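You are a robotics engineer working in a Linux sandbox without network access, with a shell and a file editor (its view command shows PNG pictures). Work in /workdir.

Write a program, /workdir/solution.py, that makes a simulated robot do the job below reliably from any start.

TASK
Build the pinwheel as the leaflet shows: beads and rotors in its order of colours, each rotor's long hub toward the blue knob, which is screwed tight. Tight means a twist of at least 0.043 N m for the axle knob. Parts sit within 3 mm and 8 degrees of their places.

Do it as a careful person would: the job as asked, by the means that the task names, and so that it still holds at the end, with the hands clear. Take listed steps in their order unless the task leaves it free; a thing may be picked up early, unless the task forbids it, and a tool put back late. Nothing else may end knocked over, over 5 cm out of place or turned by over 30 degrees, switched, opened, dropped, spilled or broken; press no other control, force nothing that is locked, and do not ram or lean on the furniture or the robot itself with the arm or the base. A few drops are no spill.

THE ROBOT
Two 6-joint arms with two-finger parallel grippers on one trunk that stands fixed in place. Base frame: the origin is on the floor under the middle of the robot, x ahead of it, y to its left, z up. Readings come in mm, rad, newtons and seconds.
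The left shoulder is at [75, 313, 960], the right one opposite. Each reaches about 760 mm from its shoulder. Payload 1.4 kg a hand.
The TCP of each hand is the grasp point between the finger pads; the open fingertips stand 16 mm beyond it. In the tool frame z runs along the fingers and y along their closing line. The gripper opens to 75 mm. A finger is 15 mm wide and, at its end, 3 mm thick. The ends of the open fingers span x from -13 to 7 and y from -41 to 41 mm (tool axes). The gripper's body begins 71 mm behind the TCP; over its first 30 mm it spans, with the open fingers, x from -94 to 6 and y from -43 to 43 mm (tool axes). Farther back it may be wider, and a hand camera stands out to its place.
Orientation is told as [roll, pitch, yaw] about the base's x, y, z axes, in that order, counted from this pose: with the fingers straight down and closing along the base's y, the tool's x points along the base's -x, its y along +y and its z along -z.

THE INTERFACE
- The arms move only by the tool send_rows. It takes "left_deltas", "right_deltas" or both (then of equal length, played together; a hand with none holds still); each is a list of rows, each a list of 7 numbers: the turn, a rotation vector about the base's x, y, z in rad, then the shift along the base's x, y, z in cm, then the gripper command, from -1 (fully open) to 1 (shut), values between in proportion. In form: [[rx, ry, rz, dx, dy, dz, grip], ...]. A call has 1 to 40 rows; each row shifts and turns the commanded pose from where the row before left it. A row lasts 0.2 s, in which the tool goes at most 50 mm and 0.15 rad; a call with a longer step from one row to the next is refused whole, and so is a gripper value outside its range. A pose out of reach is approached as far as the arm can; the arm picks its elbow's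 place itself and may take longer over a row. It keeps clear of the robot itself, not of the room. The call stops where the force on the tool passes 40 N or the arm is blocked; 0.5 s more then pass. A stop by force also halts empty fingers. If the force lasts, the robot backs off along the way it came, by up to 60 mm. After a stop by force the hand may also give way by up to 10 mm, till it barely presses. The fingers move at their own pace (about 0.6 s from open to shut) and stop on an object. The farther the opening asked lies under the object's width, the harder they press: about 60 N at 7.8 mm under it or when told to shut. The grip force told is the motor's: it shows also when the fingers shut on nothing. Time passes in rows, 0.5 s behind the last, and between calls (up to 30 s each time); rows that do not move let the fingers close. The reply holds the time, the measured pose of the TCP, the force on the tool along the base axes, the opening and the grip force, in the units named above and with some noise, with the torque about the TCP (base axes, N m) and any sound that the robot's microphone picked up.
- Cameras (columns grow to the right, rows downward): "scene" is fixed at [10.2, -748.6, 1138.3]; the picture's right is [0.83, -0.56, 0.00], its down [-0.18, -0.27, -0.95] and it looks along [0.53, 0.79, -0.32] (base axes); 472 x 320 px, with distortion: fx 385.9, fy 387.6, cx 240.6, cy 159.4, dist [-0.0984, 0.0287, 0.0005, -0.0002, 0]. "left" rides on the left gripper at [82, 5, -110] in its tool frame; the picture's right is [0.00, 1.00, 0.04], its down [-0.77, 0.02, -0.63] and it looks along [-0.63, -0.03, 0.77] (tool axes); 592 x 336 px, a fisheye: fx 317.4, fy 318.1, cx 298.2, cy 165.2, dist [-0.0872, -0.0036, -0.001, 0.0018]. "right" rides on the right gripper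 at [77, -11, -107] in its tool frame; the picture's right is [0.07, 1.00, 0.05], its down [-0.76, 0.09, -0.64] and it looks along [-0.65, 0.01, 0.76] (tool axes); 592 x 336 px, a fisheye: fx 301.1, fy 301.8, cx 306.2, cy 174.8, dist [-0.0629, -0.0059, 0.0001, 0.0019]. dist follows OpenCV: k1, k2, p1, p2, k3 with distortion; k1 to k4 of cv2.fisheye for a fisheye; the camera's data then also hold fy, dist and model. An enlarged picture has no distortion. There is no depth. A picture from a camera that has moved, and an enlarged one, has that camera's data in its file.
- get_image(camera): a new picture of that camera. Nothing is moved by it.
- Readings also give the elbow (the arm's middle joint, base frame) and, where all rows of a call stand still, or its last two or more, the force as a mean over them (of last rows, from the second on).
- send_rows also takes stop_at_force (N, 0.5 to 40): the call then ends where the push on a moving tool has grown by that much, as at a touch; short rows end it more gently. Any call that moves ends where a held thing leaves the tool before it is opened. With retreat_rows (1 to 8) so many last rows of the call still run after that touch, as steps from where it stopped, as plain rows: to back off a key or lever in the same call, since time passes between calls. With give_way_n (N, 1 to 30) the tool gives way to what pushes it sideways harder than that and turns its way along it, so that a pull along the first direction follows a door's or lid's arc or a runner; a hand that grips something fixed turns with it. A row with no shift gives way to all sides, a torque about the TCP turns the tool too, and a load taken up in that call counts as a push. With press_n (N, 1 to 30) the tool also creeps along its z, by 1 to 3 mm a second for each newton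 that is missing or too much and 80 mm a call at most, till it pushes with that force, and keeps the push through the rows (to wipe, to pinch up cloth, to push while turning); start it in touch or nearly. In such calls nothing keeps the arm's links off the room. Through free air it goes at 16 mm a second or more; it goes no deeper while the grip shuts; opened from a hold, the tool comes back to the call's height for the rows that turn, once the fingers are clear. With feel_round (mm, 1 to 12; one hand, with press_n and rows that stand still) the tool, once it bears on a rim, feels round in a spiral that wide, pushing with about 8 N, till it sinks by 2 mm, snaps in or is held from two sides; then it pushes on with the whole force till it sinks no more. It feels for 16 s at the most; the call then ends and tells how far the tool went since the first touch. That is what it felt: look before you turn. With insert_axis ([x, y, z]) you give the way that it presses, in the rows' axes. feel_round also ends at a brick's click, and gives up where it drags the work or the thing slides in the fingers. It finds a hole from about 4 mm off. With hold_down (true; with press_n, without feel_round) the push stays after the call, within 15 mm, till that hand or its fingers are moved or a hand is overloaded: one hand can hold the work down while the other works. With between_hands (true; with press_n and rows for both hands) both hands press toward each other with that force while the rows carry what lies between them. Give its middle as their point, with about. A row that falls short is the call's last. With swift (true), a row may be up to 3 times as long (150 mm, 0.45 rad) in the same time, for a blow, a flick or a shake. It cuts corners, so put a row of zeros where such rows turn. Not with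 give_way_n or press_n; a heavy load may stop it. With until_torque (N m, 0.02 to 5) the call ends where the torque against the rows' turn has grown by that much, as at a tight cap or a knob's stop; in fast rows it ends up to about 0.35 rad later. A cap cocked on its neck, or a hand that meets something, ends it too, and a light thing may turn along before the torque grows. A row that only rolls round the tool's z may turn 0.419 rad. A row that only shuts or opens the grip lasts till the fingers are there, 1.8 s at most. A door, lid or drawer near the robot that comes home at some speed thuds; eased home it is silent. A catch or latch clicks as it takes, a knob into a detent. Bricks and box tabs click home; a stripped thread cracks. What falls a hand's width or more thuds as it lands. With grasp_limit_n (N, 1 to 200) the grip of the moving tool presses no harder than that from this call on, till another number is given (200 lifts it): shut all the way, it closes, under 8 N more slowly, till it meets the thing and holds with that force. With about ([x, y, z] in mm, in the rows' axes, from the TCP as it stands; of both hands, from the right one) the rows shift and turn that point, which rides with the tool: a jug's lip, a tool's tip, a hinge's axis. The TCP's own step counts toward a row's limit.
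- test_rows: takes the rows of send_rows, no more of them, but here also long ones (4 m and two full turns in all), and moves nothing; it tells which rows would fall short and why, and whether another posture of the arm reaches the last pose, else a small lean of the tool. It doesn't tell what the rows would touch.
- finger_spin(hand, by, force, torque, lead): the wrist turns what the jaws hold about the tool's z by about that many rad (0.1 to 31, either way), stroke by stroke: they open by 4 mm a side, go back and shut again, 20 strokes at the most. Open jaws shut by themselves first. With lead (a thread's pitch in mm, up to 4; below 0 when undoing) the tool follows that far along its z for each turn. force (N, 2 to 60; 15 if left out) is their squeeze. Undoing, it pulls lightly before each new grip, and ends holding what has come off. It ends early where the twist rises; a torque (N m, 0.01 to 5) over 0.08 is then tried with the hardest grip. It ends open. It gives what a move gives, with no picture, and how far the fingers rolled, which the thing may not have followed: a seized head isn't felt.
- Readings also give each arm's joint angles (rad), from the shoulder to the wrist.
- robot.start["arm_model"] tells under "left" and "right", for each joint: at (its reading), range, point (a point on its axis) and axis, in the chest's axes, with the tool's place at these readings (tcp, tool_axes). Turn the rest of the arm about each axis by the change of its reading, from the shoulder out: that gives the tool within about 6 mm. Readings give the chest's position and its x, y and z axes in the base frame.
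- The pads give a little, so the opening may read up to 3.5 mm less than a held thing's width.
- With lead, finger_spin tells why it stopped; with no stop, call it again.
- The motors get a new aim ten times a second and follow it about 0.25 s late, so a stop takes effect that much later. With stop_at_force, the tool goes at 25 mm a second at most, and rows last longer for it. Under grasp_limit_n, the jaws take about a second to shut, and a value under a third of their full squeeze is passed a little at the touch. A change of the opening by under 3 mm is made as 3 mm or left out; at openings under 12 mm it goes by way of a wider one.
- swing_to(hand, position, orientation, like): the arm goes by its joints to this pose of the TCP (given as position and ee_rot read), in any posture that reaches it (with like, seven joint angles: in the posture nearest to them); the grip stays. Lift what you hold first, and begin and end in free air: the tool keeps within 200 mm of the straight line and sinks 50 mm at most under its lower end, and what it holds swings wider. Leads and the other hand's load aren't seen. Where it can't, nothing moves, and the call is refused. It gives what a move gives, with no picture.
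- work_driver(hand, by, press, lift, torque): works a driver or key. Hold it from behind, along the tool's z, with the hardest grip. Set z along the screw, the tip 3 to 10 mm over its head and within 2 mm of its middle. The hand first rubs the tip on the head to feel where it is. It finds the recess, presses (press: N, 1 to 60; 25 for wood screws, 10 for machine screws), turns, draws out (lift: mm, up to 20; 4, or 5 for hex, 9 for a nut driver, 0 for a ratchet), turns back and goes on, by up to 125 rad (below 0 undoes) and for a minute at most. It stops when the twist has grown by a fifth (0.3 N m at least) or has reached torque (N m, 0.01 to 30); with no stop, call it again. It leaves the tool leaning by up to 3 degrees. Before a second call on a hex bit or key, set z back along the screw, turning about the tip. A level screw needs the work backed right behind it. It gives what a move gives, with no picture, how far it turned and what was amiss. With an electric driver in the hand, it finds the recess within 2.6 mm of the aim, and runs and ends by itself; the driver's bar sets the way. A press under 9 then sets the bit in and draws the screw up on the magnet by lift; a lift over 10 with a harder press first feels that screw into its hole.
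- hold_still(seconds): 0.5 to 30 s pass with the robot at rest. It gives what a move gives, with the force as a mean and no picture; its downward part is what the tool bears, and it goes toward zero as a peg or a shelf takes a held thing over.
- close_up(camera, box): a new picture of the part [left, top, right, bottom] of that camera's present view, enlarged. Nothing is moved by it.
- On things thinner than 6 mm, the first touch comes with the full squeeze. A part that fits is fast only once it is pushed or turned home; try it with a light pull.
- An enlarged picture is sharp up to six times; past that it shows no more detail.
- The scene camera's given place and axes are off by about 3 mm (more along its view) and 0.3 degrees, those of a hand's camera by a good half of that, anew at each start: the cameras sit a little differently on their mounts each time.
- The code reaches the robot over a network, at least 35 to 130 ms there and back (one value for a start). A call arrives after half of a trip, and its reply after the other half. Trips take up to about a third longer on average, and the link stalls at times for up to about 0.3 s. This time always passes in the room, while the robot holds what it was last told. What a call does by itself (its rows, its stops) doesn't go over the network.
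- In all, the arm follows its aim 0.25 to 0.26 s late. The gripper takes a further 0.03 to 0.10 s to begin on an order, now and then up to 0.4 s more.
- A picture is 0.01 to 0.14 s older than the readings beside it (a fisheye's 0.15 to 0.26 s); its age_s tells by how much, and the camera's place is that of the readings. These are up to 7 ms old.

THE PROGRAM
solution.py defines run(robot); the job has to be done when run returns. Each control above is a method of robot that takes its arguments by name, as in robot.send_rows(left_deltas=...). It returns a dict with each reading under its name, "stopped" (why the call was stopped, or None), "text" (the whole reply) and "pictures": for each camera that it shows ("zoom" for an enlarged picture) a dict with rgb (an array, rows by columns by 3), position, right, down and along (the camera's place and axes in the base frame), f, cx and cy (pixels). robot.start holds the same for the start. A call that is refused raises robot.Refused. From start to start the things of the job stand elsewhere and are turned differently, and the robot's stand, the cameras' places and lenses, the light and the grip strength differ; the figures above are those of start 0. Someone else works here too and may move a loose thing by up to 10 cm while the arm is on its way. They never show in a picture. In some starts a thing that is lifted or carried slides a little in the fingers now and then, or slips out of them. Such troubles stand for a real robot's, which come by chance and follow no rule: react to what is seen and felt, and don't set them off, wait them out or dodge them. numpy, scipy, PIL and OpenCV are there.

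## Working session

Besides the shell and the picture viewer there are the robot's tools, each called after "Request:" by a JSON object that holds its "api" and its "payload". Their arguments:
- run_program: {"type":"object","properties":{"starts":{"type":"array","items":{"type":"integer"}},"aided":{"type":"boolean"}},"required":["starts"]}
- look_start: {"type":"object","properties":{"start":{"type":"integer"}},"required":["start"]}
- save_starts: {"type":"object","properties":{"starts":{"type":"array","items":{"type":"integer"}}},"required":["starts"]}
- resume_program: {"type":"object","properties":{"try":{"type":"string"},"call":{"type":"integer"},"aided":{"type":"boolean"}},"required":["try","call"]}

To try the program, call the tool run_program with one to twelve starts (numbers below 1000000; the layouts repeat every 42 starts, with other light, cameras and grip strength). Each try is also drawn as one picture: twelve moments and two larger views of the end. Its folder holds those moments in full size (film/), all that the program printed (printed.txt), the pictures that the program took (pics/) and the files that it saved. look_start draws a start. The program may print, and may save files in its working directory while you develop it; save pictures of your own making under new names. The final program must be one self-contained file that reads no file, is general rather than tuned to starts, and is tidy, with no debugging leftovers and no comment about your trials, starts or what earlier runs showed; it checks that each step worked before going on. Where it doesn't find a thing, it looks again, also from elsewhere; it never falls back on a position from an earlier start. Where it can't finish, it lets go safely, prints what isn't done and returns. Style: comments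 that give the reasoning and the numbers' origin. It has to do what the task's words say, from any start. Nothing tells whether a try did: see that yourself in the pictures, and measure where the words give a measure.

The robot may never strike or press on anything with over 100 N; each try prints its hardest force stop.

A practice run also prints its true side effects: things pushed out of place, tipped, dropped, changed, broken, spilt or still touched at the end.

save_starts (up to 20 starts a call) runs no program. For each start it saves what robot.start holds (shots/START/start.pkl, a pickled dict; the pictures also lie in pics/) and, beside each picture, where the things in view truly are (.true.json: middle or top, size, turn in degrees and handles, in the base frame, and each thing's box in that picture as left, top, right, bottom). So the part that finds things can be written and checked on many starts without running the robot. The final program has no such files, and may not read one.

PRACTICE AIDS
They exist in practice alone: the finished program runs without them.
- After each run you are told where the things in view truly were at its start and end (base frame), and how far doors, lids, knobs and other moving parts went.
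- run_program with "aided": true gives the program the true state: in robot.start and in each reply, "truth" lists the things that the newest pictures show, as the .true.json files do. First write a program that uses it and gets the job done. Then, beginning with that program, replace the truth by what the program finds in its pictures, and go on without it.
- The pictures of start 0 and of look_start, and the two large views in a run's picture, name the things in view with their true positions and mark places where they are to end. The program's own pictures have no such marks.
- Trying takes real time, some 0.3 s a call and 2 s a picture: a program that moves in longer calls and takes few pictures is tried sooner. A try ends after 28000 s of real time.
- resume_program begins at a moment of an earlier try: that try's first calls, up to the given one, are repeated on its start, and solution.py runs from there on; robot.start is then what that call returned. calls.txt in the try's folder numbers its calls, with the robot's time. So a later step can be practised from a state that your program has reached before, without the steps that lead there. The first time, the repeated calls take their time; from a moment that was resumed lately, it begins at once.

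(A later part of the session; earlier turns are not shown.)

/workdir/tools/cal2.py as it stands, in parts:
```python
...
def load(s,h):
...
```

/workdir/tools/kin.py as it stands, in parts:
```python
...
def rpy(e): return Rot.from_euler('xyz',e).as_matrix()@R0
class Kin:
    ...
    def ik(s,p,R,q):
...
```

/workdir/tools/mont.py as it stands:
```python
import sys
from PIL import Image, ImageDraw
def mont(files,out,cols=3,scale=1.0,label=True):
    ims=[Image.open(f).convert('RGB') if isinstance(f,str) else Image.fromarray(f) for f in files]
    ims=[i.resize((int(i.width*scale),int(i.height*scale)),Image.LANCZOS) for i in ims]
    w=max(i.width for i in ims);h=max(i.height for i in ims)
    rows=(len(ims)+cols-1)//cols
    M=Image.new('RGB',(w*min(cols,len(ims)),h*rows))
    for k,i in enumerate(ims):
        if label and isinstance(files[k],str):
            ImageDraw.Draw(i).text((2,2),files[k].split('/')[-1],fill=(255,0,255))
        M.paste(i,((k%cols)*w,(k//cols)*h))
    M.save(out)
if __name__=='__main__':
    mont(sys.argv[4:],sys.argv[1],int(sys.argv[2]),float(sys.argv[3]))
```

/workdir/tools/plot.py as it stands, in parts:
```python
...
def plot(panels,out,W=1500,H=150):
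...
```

View /workdir/v/a.png

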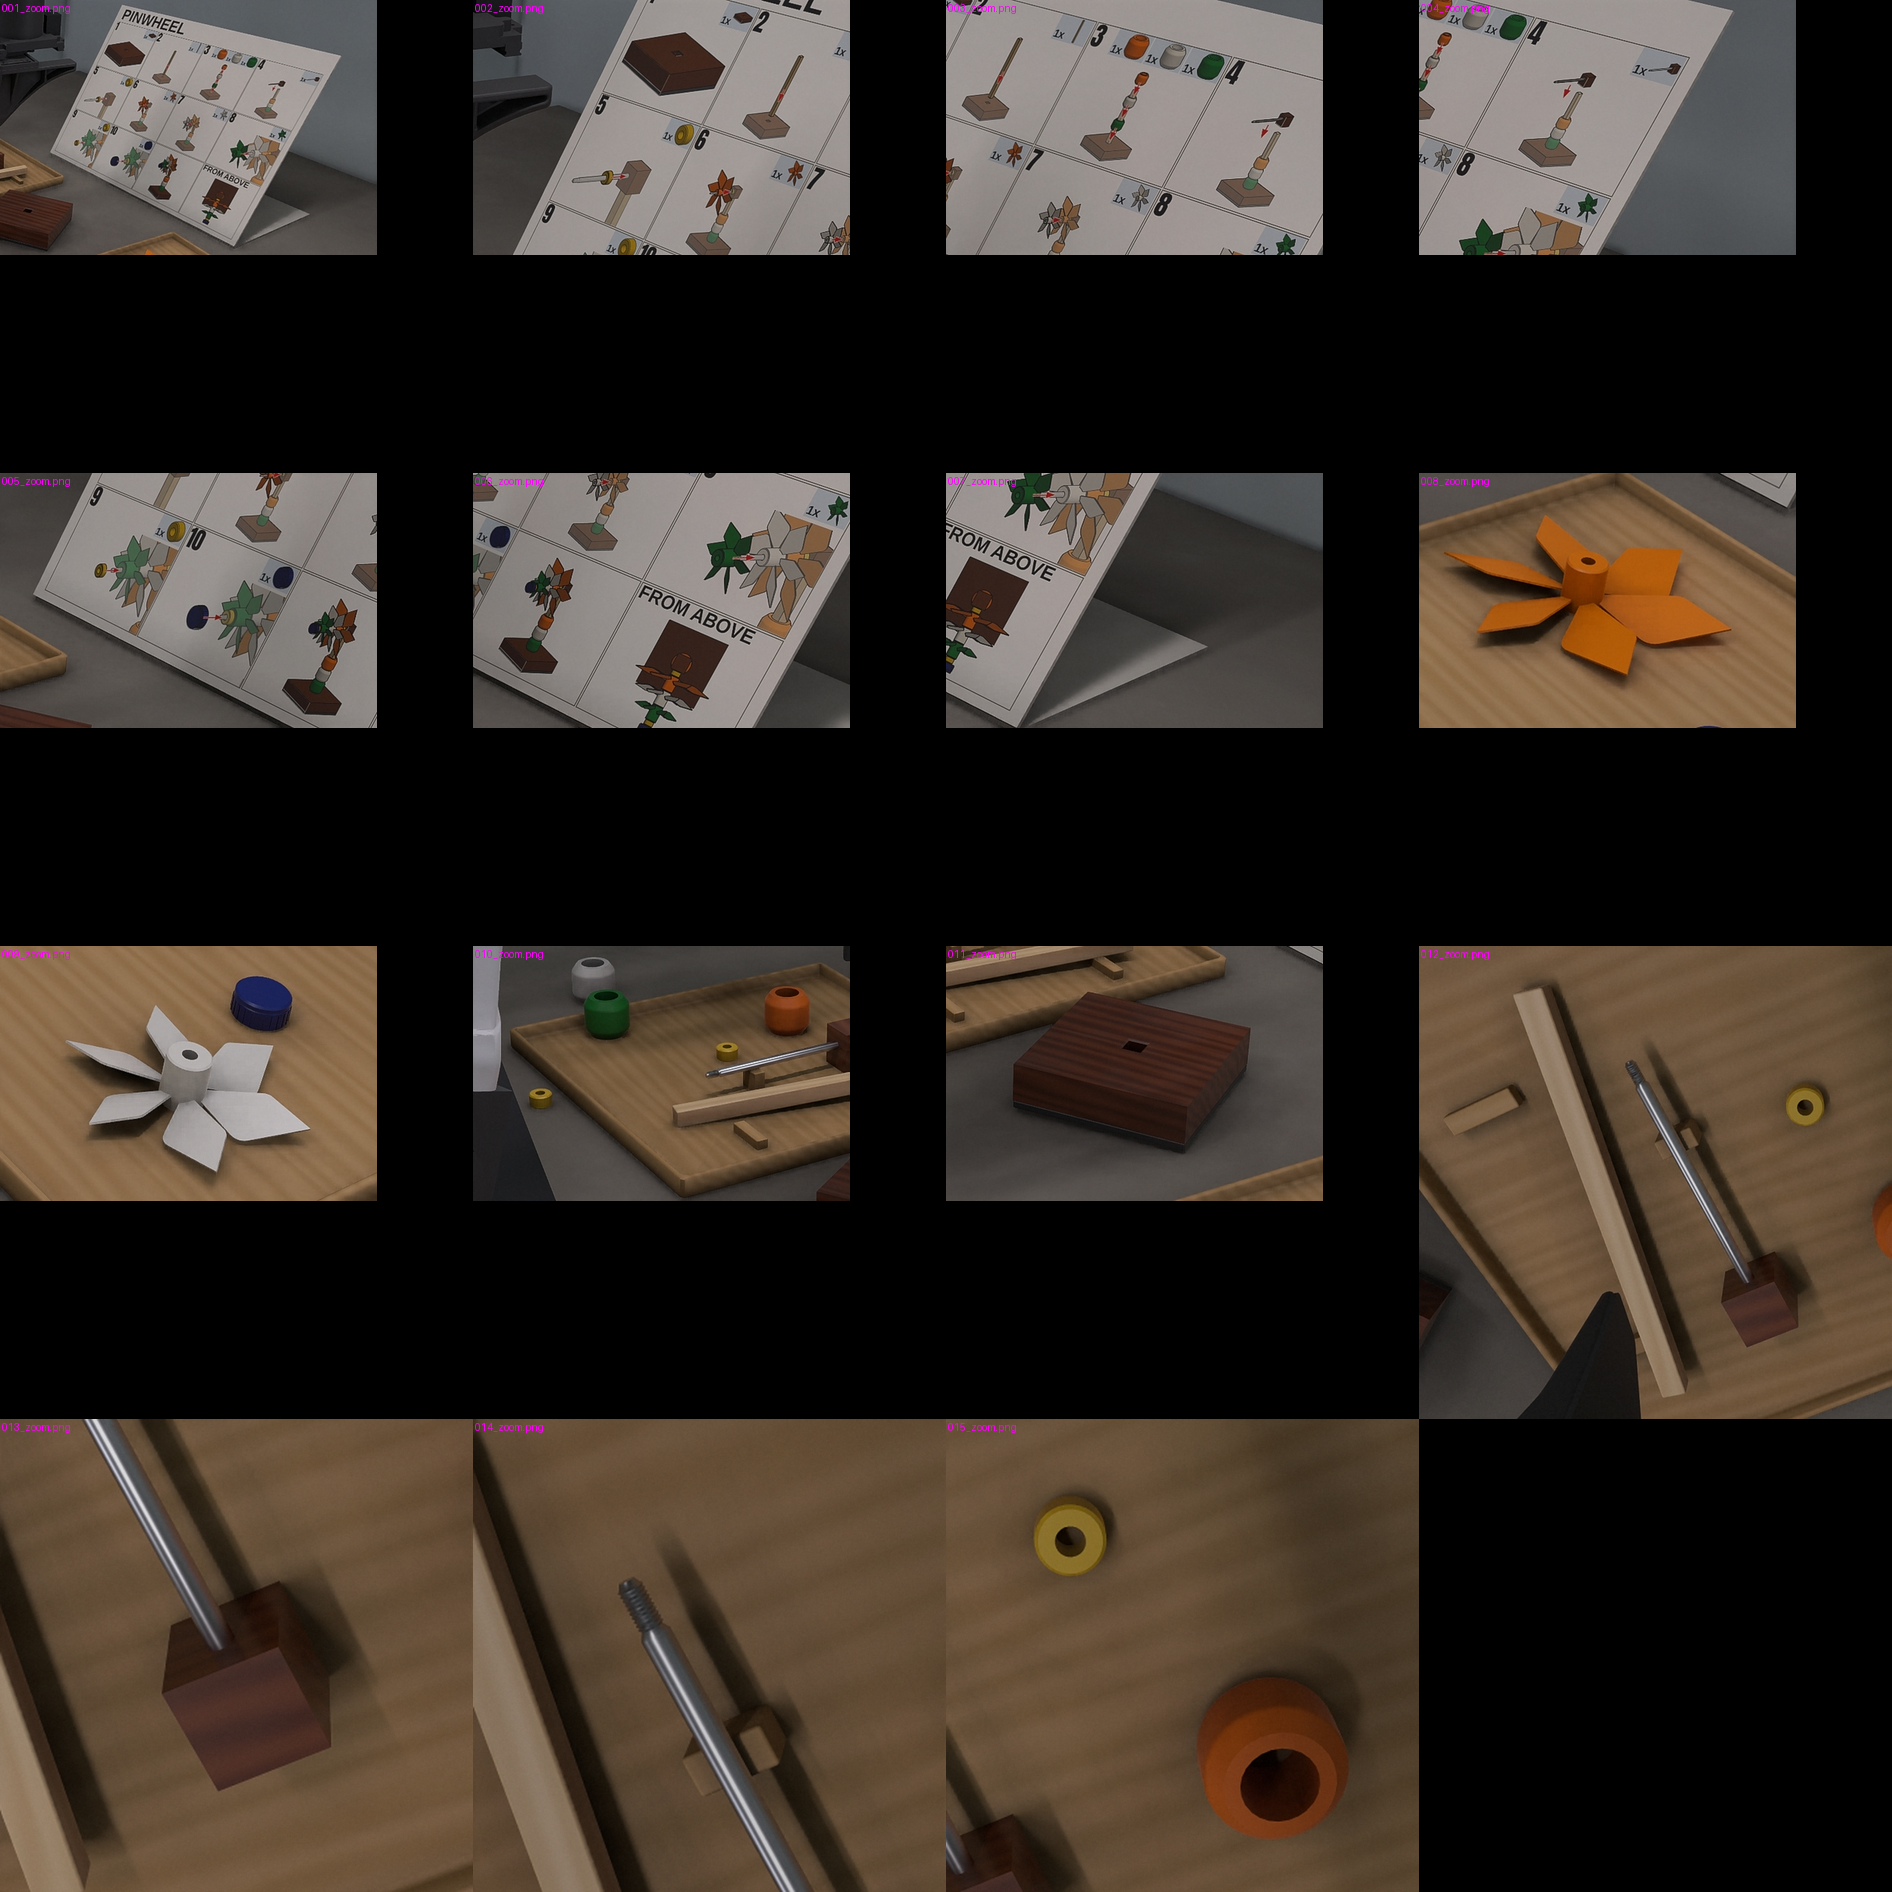

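```bash
cd /workdir && python3 - <<'E'
import pickle,numpy as np
st=pickle.load(open('shots/0/start.pkl','rb'))
print({k:v for k,v in st.items() if k not in('pictures','text')})
print({k:v for k,v in st['pictures']['left'].items() if k!='rgb'})
st,L=pickle.load(open('runs/005_start0/log.pkl','rb'))
for t in st['truth']: print(t)
for n,k,r in L[:6]: print(n,{a:(b if a in('camera','box') else '..') for a,b in k.items()},list(r.keys()),[ (c,{a:b for a,b in p.items() if a!='rgb'},p['rgb'].shape) for c,p in r['pictures'].items()] if n=='close_up' else '')
print([r for n,k,r in L if n=='send_rows'][3]['text'])
E
sed -n '/def run/,$p' runs/005_start0/solution.py | head -70
```

```text
{'stopped': None, 'time_s': 0.0, 'left_position': [237.0, 488.5, 1005.8], 'left_ee_rot': [0.012, -0.005, 0.009], 'left_wrist_force': [-0.8, -0.2, 0.5], 'left_moment': [-0.03, -0.03, 0.0], 'left_gripper_width': 75.1, 'left_grip_force': 0.1, 'left_joint angles': [-0.705, 0.065, 0.0, 1.658, 1.41, 1.576, -0.696], 'left_elbow': [87.8, 324.2, 1222.9], 'right_position': [258.8, -86.0, 1025.1], 'right_ee_rot': [0.007, 0.0, 0.01], 'right_wrist_force': [-0.5, -0.6, -0.5], 'right_moment': [0.02, -0.04, 0.01], 'right_gripper_width': 75.1, 'right_grip_force': 0.0, 'right_joint angles': [0.721, 0.211, 0.0, 1.412, 1.513, 1.566, 0.71], 'right_elbow': [115.9, -249.9, 1218.0], 'chest position': [-0.1, -0.1, 960.0], 'chest axes': [[1.0, -0.0001, 0.0], [0.0001, 1.0, 0.0], [0.0, 0.0, 1.0]], 'arm_model': {'left': {'at': [-0.70459, 0.06388, 0.0, 1.65736, 1.40953, 1.57673, -0.69621], 'range': [[-2.58309, 3.01942], [-1.53589, 2.05949], [0.0, 0.0], [0.03491, 3.05433], [-1.53589, 1.53589], [0.03491, 3.10669], [-2.05949, 2.05949]], 'point': [[60.0, 300.0, -40.9], [75.3, 312.9, 0.0], [75.3, 312.9, 0.0], [88.1, 323.9, 263.5],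 [279.5, 486.6, 286.0], [310.2, 512.7, 212.5], [280.3, 487.5, 176.8]], 'axis': [[0.0, 0.0, -1.0], [-0.6477, 0.7619, 0.0], [0.0, 0.0, 0.0], [-0.6477, 0.7619, 0.0], [-0.6477, 0.7619, 0.0], [0.7619, 0.6477, 0.0108], [-0.0043, -0.0115, 0.9999]], 'slides': [False, False, False, False, False, False, False], 'tcp': [236.8, 488.7, 45.6], 'tool_axes': [[-1.0, -0.0083, -0.0044], [-0.0084, 0.9999, 0.0115], [0.0043, 0.0115, -0.9999]]}, 'right': {'at': [0.72082, 0.21084, 0.0, 1.41249, 1.5139, 1.56573, 0.71087], 'range': [[-2.58309, 3.01942], [-1.53589, 2.05949], [0.0, 0.0], [0.03491, 3.05433], [-1.53589, 1.53589], [0.03491, 3.10669], [-2.05949, 2.05949]], 'point': [[60.0, -300.0, -40.9], [75.0, -286.8, 0.0], [75.0, -286.8, 0.0], [116.5, -250.3, 258.2], [302.7, -86.8, 305.2], [332.6, -60.5, 231.4], [302.9, -86.3, 195.9]], 'axis': [[0.0, 0.0, 1.0], [-0.66, 0.7513, 0.0], [0.0, 0.0, 0.0], [-0.66, 0.7513, 0.0], [-0.66, 0.7513, 0.0], [-0.7513, -0.66, -0.0044], [0.0, 0.0066, -1.0]], 'slides': [False, False, False, False, False, False, False], 'tcp': [258.9, -85.9, 64.9], 'tool_axes': [[-1.0, -0.0099, 0.0], [-0.0099, 0.9999, 0.0066], [0.0, 0.0066, -1.0]]}}}
{'position': array([ 154.5,  491.1, 1115.7]), 'right': array([-0.0041,  0.9996, -0.0284]), 'down': array([0.7702, 0.0213, 0.6374]), 'along': array([ 0.6377, -0.0193, -0.77  ]), 'f': 317.4, 'cx': 298.2, 'cy': 165.2, 'fy': 318.1, 'dist': array([-0.0872, -0.0036, -0.001 ,  0.0018]), 'model': 'fisheye', 'age_s': 0.225}
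{'name': 'pinwheel foot', 'centre': [577.0, -6.0, 760.0], 'size': [107.0, 107.0, 31.0], 'yaw': -73.0, 'tilt': 0, 'foot_top_z': [745.0, 776.0]}
{'name': 'square stick', 'centre': [519.0, 154.0, 761.0], 'size': [12.0, 12.0, 186.0], 'yaw': 106.0, 'tilt': 90, 'foot_top_z': [756.0, 767.0]}
{'name': 'axle block', 'centre': [531.0, 223.0, 763.0], 'size': [25.0, 29.0, 129.0], 'yaw': -85.0, 'tilt': 91, 'foot_top_z': [748.0, 779.0]}
{'name': 'pinwheel rotor', 'centre': [562.0, -191.0, 763.0], 'size': [135.0, 125.0, 25.0], 'yaw': 127.0, 'tilt': 0, 'foot_top_z': [750.0, 775.0]}
{'name': 'large bead', 'centre': [682.0, 378.0, 759.0], 'size': [33.0, 33.0, 29.0], 'yaw': 26.0, 'tilt': 0, 'foot_top_z': [745.0, 774.0]}
{'name': 'pinwheel rotor', 'centre': [450.0, -319.0, 763.0], 'size': [106.0, 98.0, 25.0], 'yaw': 27.0, 'tilt': 0, 'foot_top_z': [750.0, 775.0]}
{'name': 'large bead', 'centre': [543.0, 331.0, 764.0], 'size': [33.0, 33.0, 29.0], 'yaw': 100.0, 'tilt': 0, 'foot_top_z': [749.0, 778.0]}
{'name': 'pinwheel rotor', 'centre': [414.0, -187.0, 763.0], 'size': [77.0, 71.0, 25.0], 'yaw': 144.0, 'tilt': 0, 'foot_top_z': [750.0, 775.0]}
{'name': 'large bead', 'centre': [535.0, 425.0, 759.0], 'size': [33.0, 33.0, 29.0], 'yaw': -146.0, 'tilt': 0, 'foot_top_z': [745.0, 774.0]}
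{'name': 'axle spacer', 'centre': [489.0, 265.0, 754.0], 'size': [16.0, 16.0, 9.0], 'yaw': 93.0, 'tilt': 0, 'foot_top_z': [749.0, 758.0]}
{'name': 'axle spacer', 'centre': [415.0, 263.0, 754.0], 'size': [16.0, 16.0, 9.0], 'yaw': 145.0, 'tilt': 0, 'foot_top_z': [749.0, 758.0]}
{'name': 'axle knob', 'centre': [570.0, -360.0, 757.0], 'size': [25.0, 25.0, 14.0], 'yaw': -179.0, 'tilt': 0, 'foot_top_z': [750.0, 763.0]}
{'name': 'rotor tray', 'centre': [518.0, -262.0, 752.0], 'size': [306.0, 306.0, 16.0], 'yaw': -84.0, 'tilt': 0, 'foot_top_z': [744.0, 760.0]}
send_rows {'left_deltas': '..'} ['stopped', 'text', 'time_s', 'left_position', 'left_ee_rot', 'left_wrist_force', 'left_mean force', 'left_moment', 'left_gripper_width', 'left_grip_force', 'left_joint angles', 'left_elbow', 'right_position', 'right_ee_rot', 'right_wrist_force', 'right_mean force', 'right_moment', 'right_gripper_width', 'right_grip_force', 'right_joint angles', 'right_elbow', "left joints allow a turn about the tool's z of", 'chest position', 'chest axes', 'truth', 'pictures'] 
send_rows {'right_deltas': '..'} ['stopped', 'text', 'time_s', 'left_position', 'left_ee_rot', 'left_wrist_force', 'left_mean force', 'left_moment', 'left_gripper_width', 'left_grip_force', 'left_joint angles', 'left_elbow', 'right_position', 'right_ee_rot', 'right_wrist_force', 'right_mean force', 'right_moment', 'right_gripper_width', 'right_grip_force', 'right_joint angles', 'right_elbow', "right joints allow a turn about the tool's z of", 'chest position', 'chest axes', 'truth', 'pictures'] 
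close_up {'camera': 'scene', 'box': [226, 159, 299, 208]} ['stopped', 'text', '6.44 times; it has an f, cx and cy of its own', 'truth', 'pictures'] [('zoom', {'position': array([  10.2, -748.6, 1138.3]), 'right': array([ 0.8315, -0.5555,  0.    ]), 'down': array([-0.1774, -0.2656, -0.9476]), 'along': array([ 0.5264,  0.7879, -0.3194]), 'f': 2485.8, 'cx': 94.2, 'cy': 4.4, 'age_s': 0.097}, (319, 472, 3))]
send_rows {'left_deltas': '..'} ['stopped', 'text', 'time_s', 'left_position', 'left_ee_rot', 'left_wrist_force', 'left_mean force', 'left_moment', 'left_gripper_width', 'left_grip_force', 'left_joint angles', 'left_elbow', 'right_position', 'right_ee_rot', 'right_wrist_force', 'right_mean force', 'right_moment', 'right_gripper_width', 'right_grip_force', 'right_joint angles', 'right_elbow', "left joints allow a turn about the tool's z of", 'chest position', 'chest axes', 'truth', 'pictures'] 
get_image {'camera': 'left'} ['stopped', 'text', 'taken', 'truth', 'pictures'] 
close_up {'camera': 'left', 'box': [186, 12, 363, 168]} ['stopped', 'text', '2.86 times; it has an f, cx and cy of its own', 'truth', 'pictures'] [('zoom', {'position': array([ 385.6,  187.2, 1005.1]), 'right': array([ 0.2575,  0.8873, -0.3826]), 'down': array([0.6599, 0.1278, 0.7404]), 'along': array([ 0.7058, -0.4432, -0.5527]), 'f': 906.3, 'cx': 381.2, 'cy': 551.5, 'age_s': 0.236}, (592, 592, 3))]
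time_s: 30.8
left_position: [464.4, 70.1, 894.4]
left_ee_rot: [-0.264, -0.382, -0.206]
left_wrist_force: [4.9, -2.1, 0.0]
left_mean force: [5.04, -1.75, 0.04]
left_moment: [0.0, 0.04, -0.07]
left_gripper_width: 75.1
left_grip_force: 0.1
left_joint angles: [0.435, 0.552, 0.0, 1.491, 0.668, 1.398, 0.216]
left_elbow: [204.0, 232.8, 1185.0]
right_position: [351.4, -360.4, 1059.5]
right_ee_rot: [-0.001, -0.335, -0.204]
right_wrist_force: [3.0, -0.7, 0.6]
right_mean force: [2.22, -0.13, 1.05]
right_moment: [-0.02, 0.05, -0.05]
right_gripper_width: 75.1
right_grip_force: 0.0
right_joint angles: [-0.202, 0.0, 0.0, 1.501, 1.306, 1.574, 0.002]
right_elbow: [80.0, -304.1, 1224.2]
left joints allow a turn about the tool's z of: [2.269, -1.745]
chest position: [-0.1, -0.1, 960.0]
chest axes: [[1.0, 0.0, 0.0], [0.0, 1.0, 0.0], [0.0, 0.0, 1.0]]
def run(robot):
    st=robot.start
    def call(name,**k):
        r=getattr(robot,name)(**k)
        LOG.append((name,k,r)); return r
    foot=[t for t in st['truth'] if t['name']=='pinwheel foot'][0]; F=np.array(foot['centre'])
    K={h:Kin(st,h) for h in('left','right')}
    Q={h:K[h].at.copy() for h in K}
    def go(h,q,grip=-1,slow=1):
        k=K[h]; n=int(np.ceil(np.abs(q-Q[h]).max()/0.05*slow))+1
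        P=[k.fk(Q[h]+(q-Q[h])*t) for t in np.linspace(0,1,n+1)]
        rows=[[*lg(b[1]@a[1].T),*((b[0]-a[0])/10),grip] for a,b in zip(P,P[1:])]+[[0,0,0,0,0,0,grip]]*2
        for i in range(0,len(rows),40):
            r=call('send_rows',**{h+'_deltas':rows[i:i+40]})
            if r['stopped']: print('STOP',r['stopped'])
        Q[h]=q.copy(); return r
    park=lambda h:np.array([-0.2,0.,1.5,1.3,1.57,0])
    for h in K: go(h,park(h))
    rng=np.random.default_rng(0)
    corners=F+np.array([[i,j,k] for i in(-1,1) for j in(-1,1) for k in(-1,1)])*np.array(foot['size'])/2@rv([0,0,np.radians(foot['yaw'])]).T
    def zoom(cam,pic,P,m):
        u=proj(pic,P); lo=u.min(0)-m;hi=u.max(0)+m; H,W=pic['rgb'].shape[:2]
        return call('close_up',camera=cam,box=[int(max(0,lo[0])),int(max(0,lo[1])),int(min(W,hi[0])),int(min(H,hi[1]))])
    zoom('scene',st['pictures']['scene'],corners,8)
    for h in K:
        k=K[h]; pic=st['pictures'][h]
        Rc=k.R.T@np.array([pic['right'],pic['down'],pic['along']]).T; pc=k.R.T@(pic['position']-k.p)
        qs=[]
        while len(qs)<26:
            q=rng.uniform([-0.3,-0.8,0.5,-1.4,0.3,-1.9],[1.2,1.4,2.8,1.45,2.8,1.9])
            p,R,P,A=k.fk(q,True)
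            c=p+R@pc
            if p[2]<F[2]+130 or c[2]<F[2]+140 or P[4][2]<F[2]+200 or p[0]>F[0]+30 or P[4][0]>F[0]+60 or min(c[0],p[0])<230 or P[4][0]<200 or R[2,2]>0.1 or np.linalg.norm(c-F)>380 or p[1]*(1 if h=='left' else -1)<-100: continue
            u=proj(pic,corners,c,R@Rc); tips=proj(pic,[[0,-38,16],[0,38,16]],pc,Rc)
            inside=(u[:,1]<tips[:,1].min()-10)|((u[:,0]>tips[0,0]+10)&(u[:,0]<tips[1,0]-10)&(u[:,1]<230))
            if not inside.all() or u[:,1].min()<20 or u[:,0].min()<70 or u[:,0].max()>520: continue
            qs.append(q)
        i=0
        while qs:
            j=int(np.argmin([np.abs(q-Q[h]).sum() for q in qs])); q=qs.pop(j)
            mid=(q+Q[h])/2
            if min(k.fk(Q[h]+(q-Q[h])*t)[0][2] for t in np.linspace(0,1,9))<F[2]+90: go(h,mid+np.array([0,-0.15,-0.25,0,0,0]))
            go(h,q)
            for rep in range(9 if i in(3,12) else 1):
                if rep: go(h,q+rng.uniform(-0.03,0.03,6),slow=3)
                g=call('get_image',camera=h)['pictures'][h]
                zoom(h,g,corners,25)
            if i in (2,6,10,14,18,22) and h=='right':
                p,R=k.fk(q); 
                try: zoom('scene',st['pictures']['scene'],p+np.array([[i,j,k] for i in(-110,100) for j in(-80,80) for k in(-200,20)])@R.T,0)
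                except robot.Refused as e: print(e)
            i+=1
        go(h,Q[h]+np.array([0,-0.15,-0.25,0,0,0])); go(h,park(h))
    pickle.dump((st,LOG),open('log.pkl','wb'))
```

```bash
cd /workdir && cat > /tmp/t.py <<'E'
exec(open('/workdir/tools/cal2.py').read().split("if __name__")[0])
from mont import mont
ims=[]
for s in '056':
    st,L=pickle.load(open(f'/workdir/runs/005_start{s}/log.pkl','rb'))
    z=[r['pictures']['zoom']['rgb'] for n,k,r in L if n=='close_up' and k['camera']=='scene'][1:]
    ims+=z[:4]
mont(ims,'/workdir/v/a.png',4,1.0)
E
python3 /tmp/t.py
```

```text
(no output)
```

View /workdir/v/a.png

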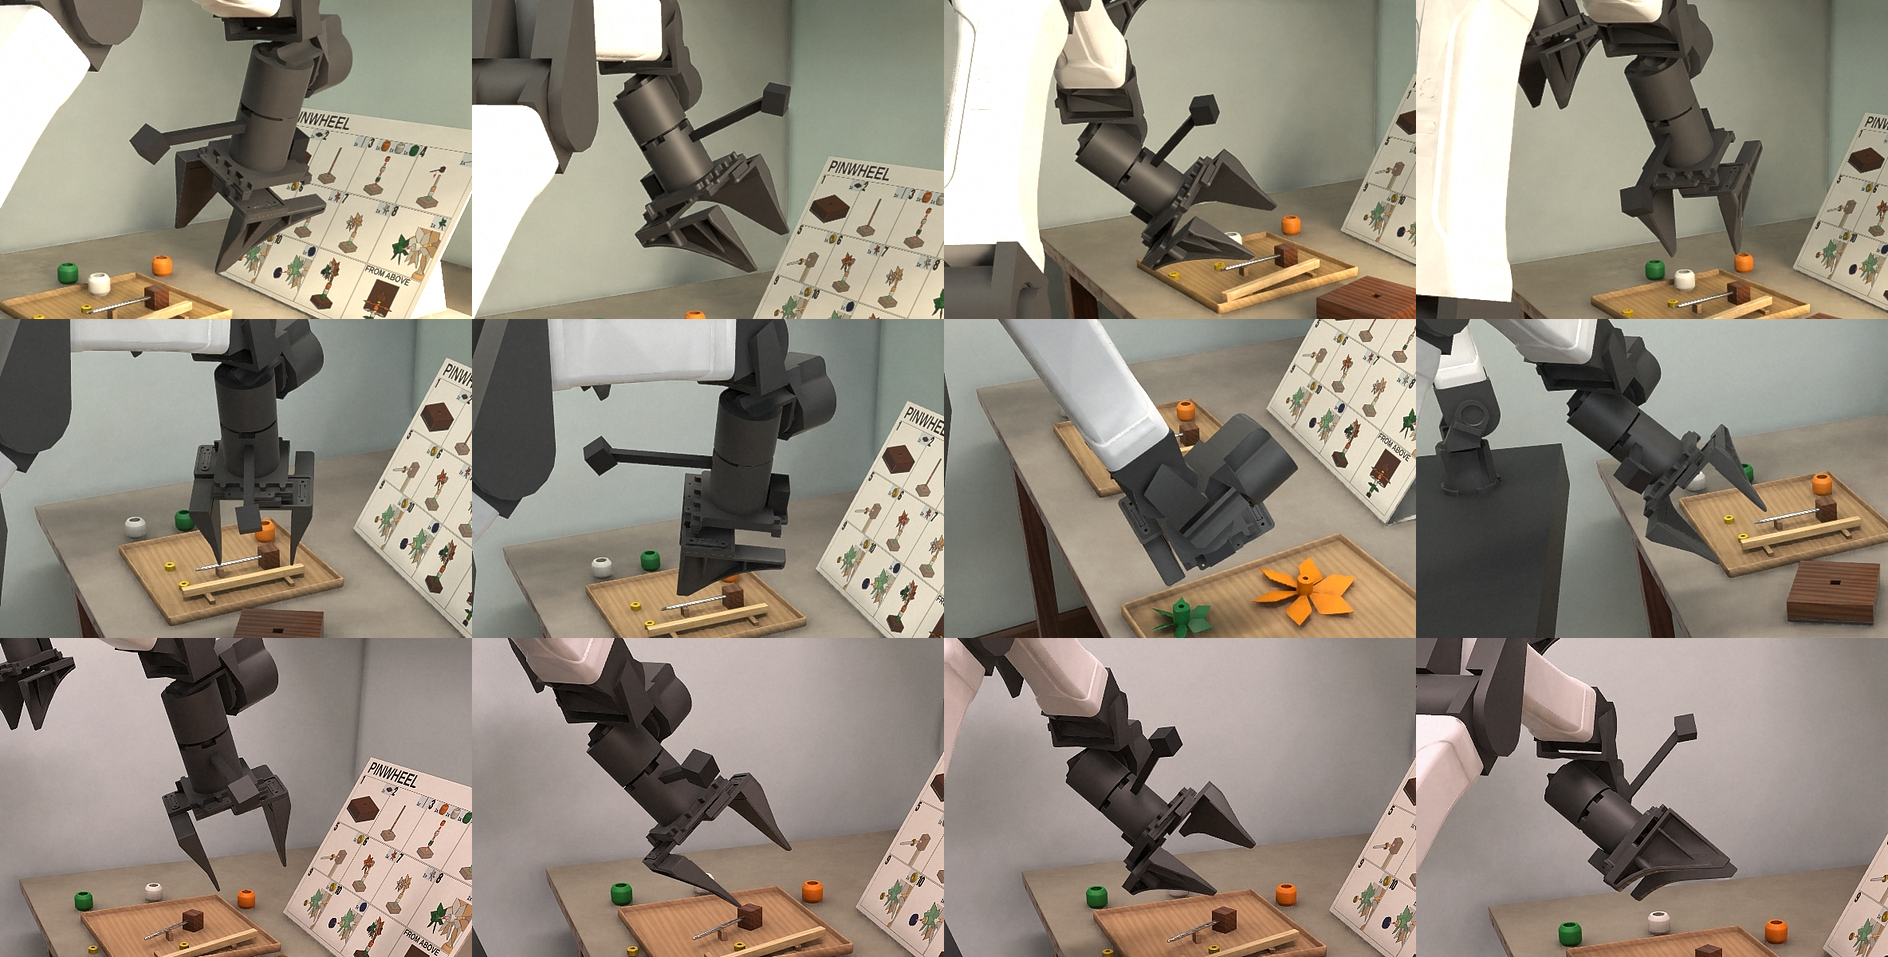

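```bash
cd /workdir && cat tools/plot.py && cat > /tmp/t.py <<'E'
exec(open('/workdir/tools/cal2.py').read().split("if __name__")[0])
from plot import plot
am,ca,cp,L=pickle.load(open('/workdir/runs/008_start0/log.pkl','rb'))
st={'arm_model':am,'chest axes':ca,'chest position':cp}
S=[]
for h in('left','right'):
    k=Kin(st,h); A=np.array([l[1][h] for l in L]); Q=np.array([k.ik(np.array(l[2][h+'_position']),rpy(l[2][h+'_ee_rot']),l[1][h])[0] for l in L])
    for j in range(5): S.append((h+str(j+1),np.c_[A[:,j]-A[0,j],Q[:,j]-A[0,j]].T*1000))
plot(S,'/workdir/v/a.png')
E
python3 /tmp/t.py
```

```text
import numpy as np, cv2
def plot(panels,out,W=1500,H=150):
    ims=[]
    for name,series in panels:
        im=np.full((H,W,3),255,np.uint8); A=np.concatenate([np.ravel(s) for s in series]); lo,hi=A.min(),A.max()+1e-9
        y=lambda v:H-6-(v-lo)/(hi-lo)*(H-12)
        if lo<0<hi: cv2.line(im,(0,int(y(0))),(W,int(y(0))),(200,200,200))
        for s,c in zip(series,[(0,0,220),(0,150,0),(220,0,0),(0,0,0),(200,0,200),(0,160,200)]):
            cv2.polylines(im,[np.c_[np.linspace(0,W-1,len(s)),y(np.array(s))].astype(np.int32)],False,c,1,cv2.LINE_AA)
        cv2.putText(im,f'{name} [{lo:.1f},{hi:.1f}]',(3,14),0,.5,(0,0,0)); im[-1]=0; ims.append(im)
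    cv2.imwrite(out,np.vstack(ims))
```

View /workdir/v/a.png

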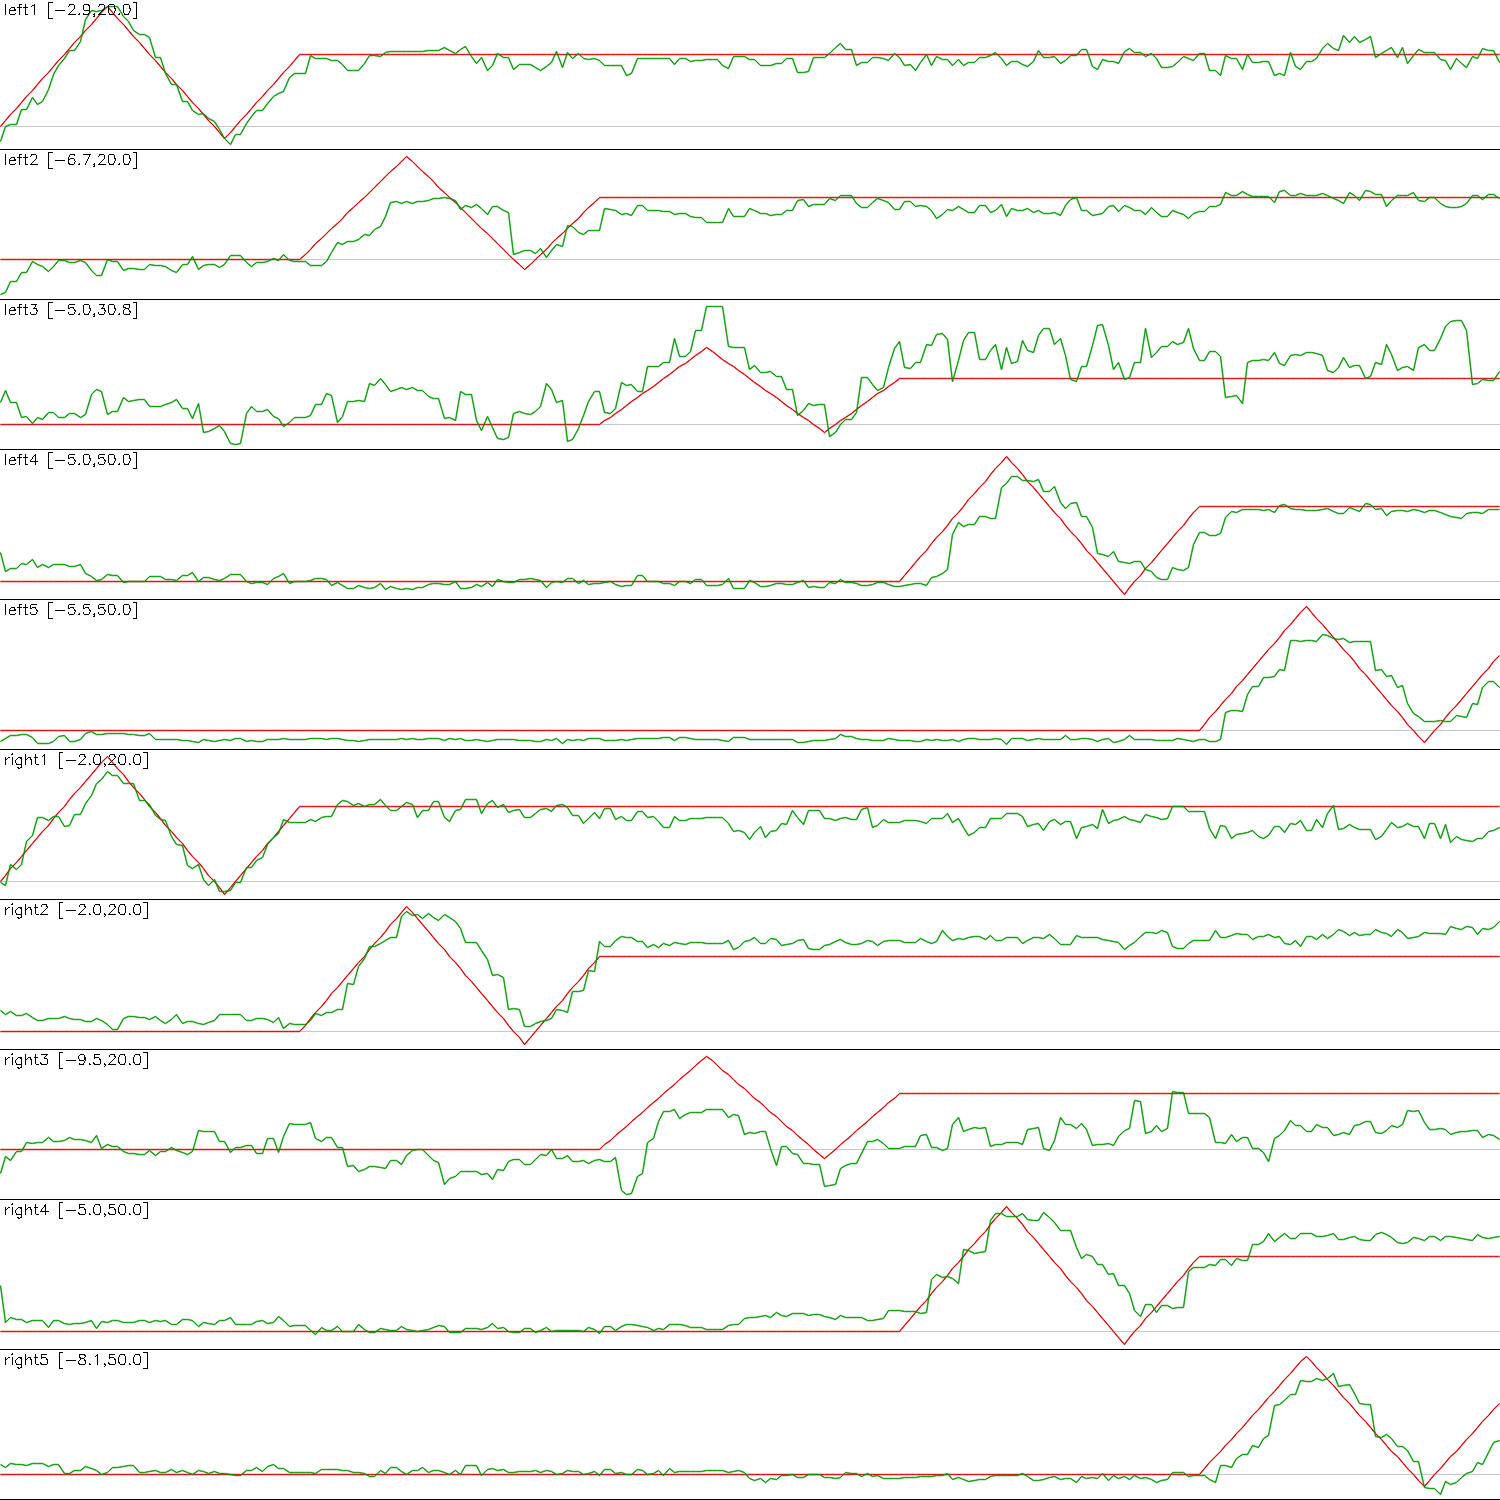

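```bash
cd /workdir && ls src dev 2>&1; wc -l src/*.py
```

```text
ls: cannot access 'dev': No such file or directory
src:
a_geom.py
b_view.py
c_fit.py
   77 src/a_geom.py
   54 src/b_view.py
  131 src/c_fit.py
  262 total
```

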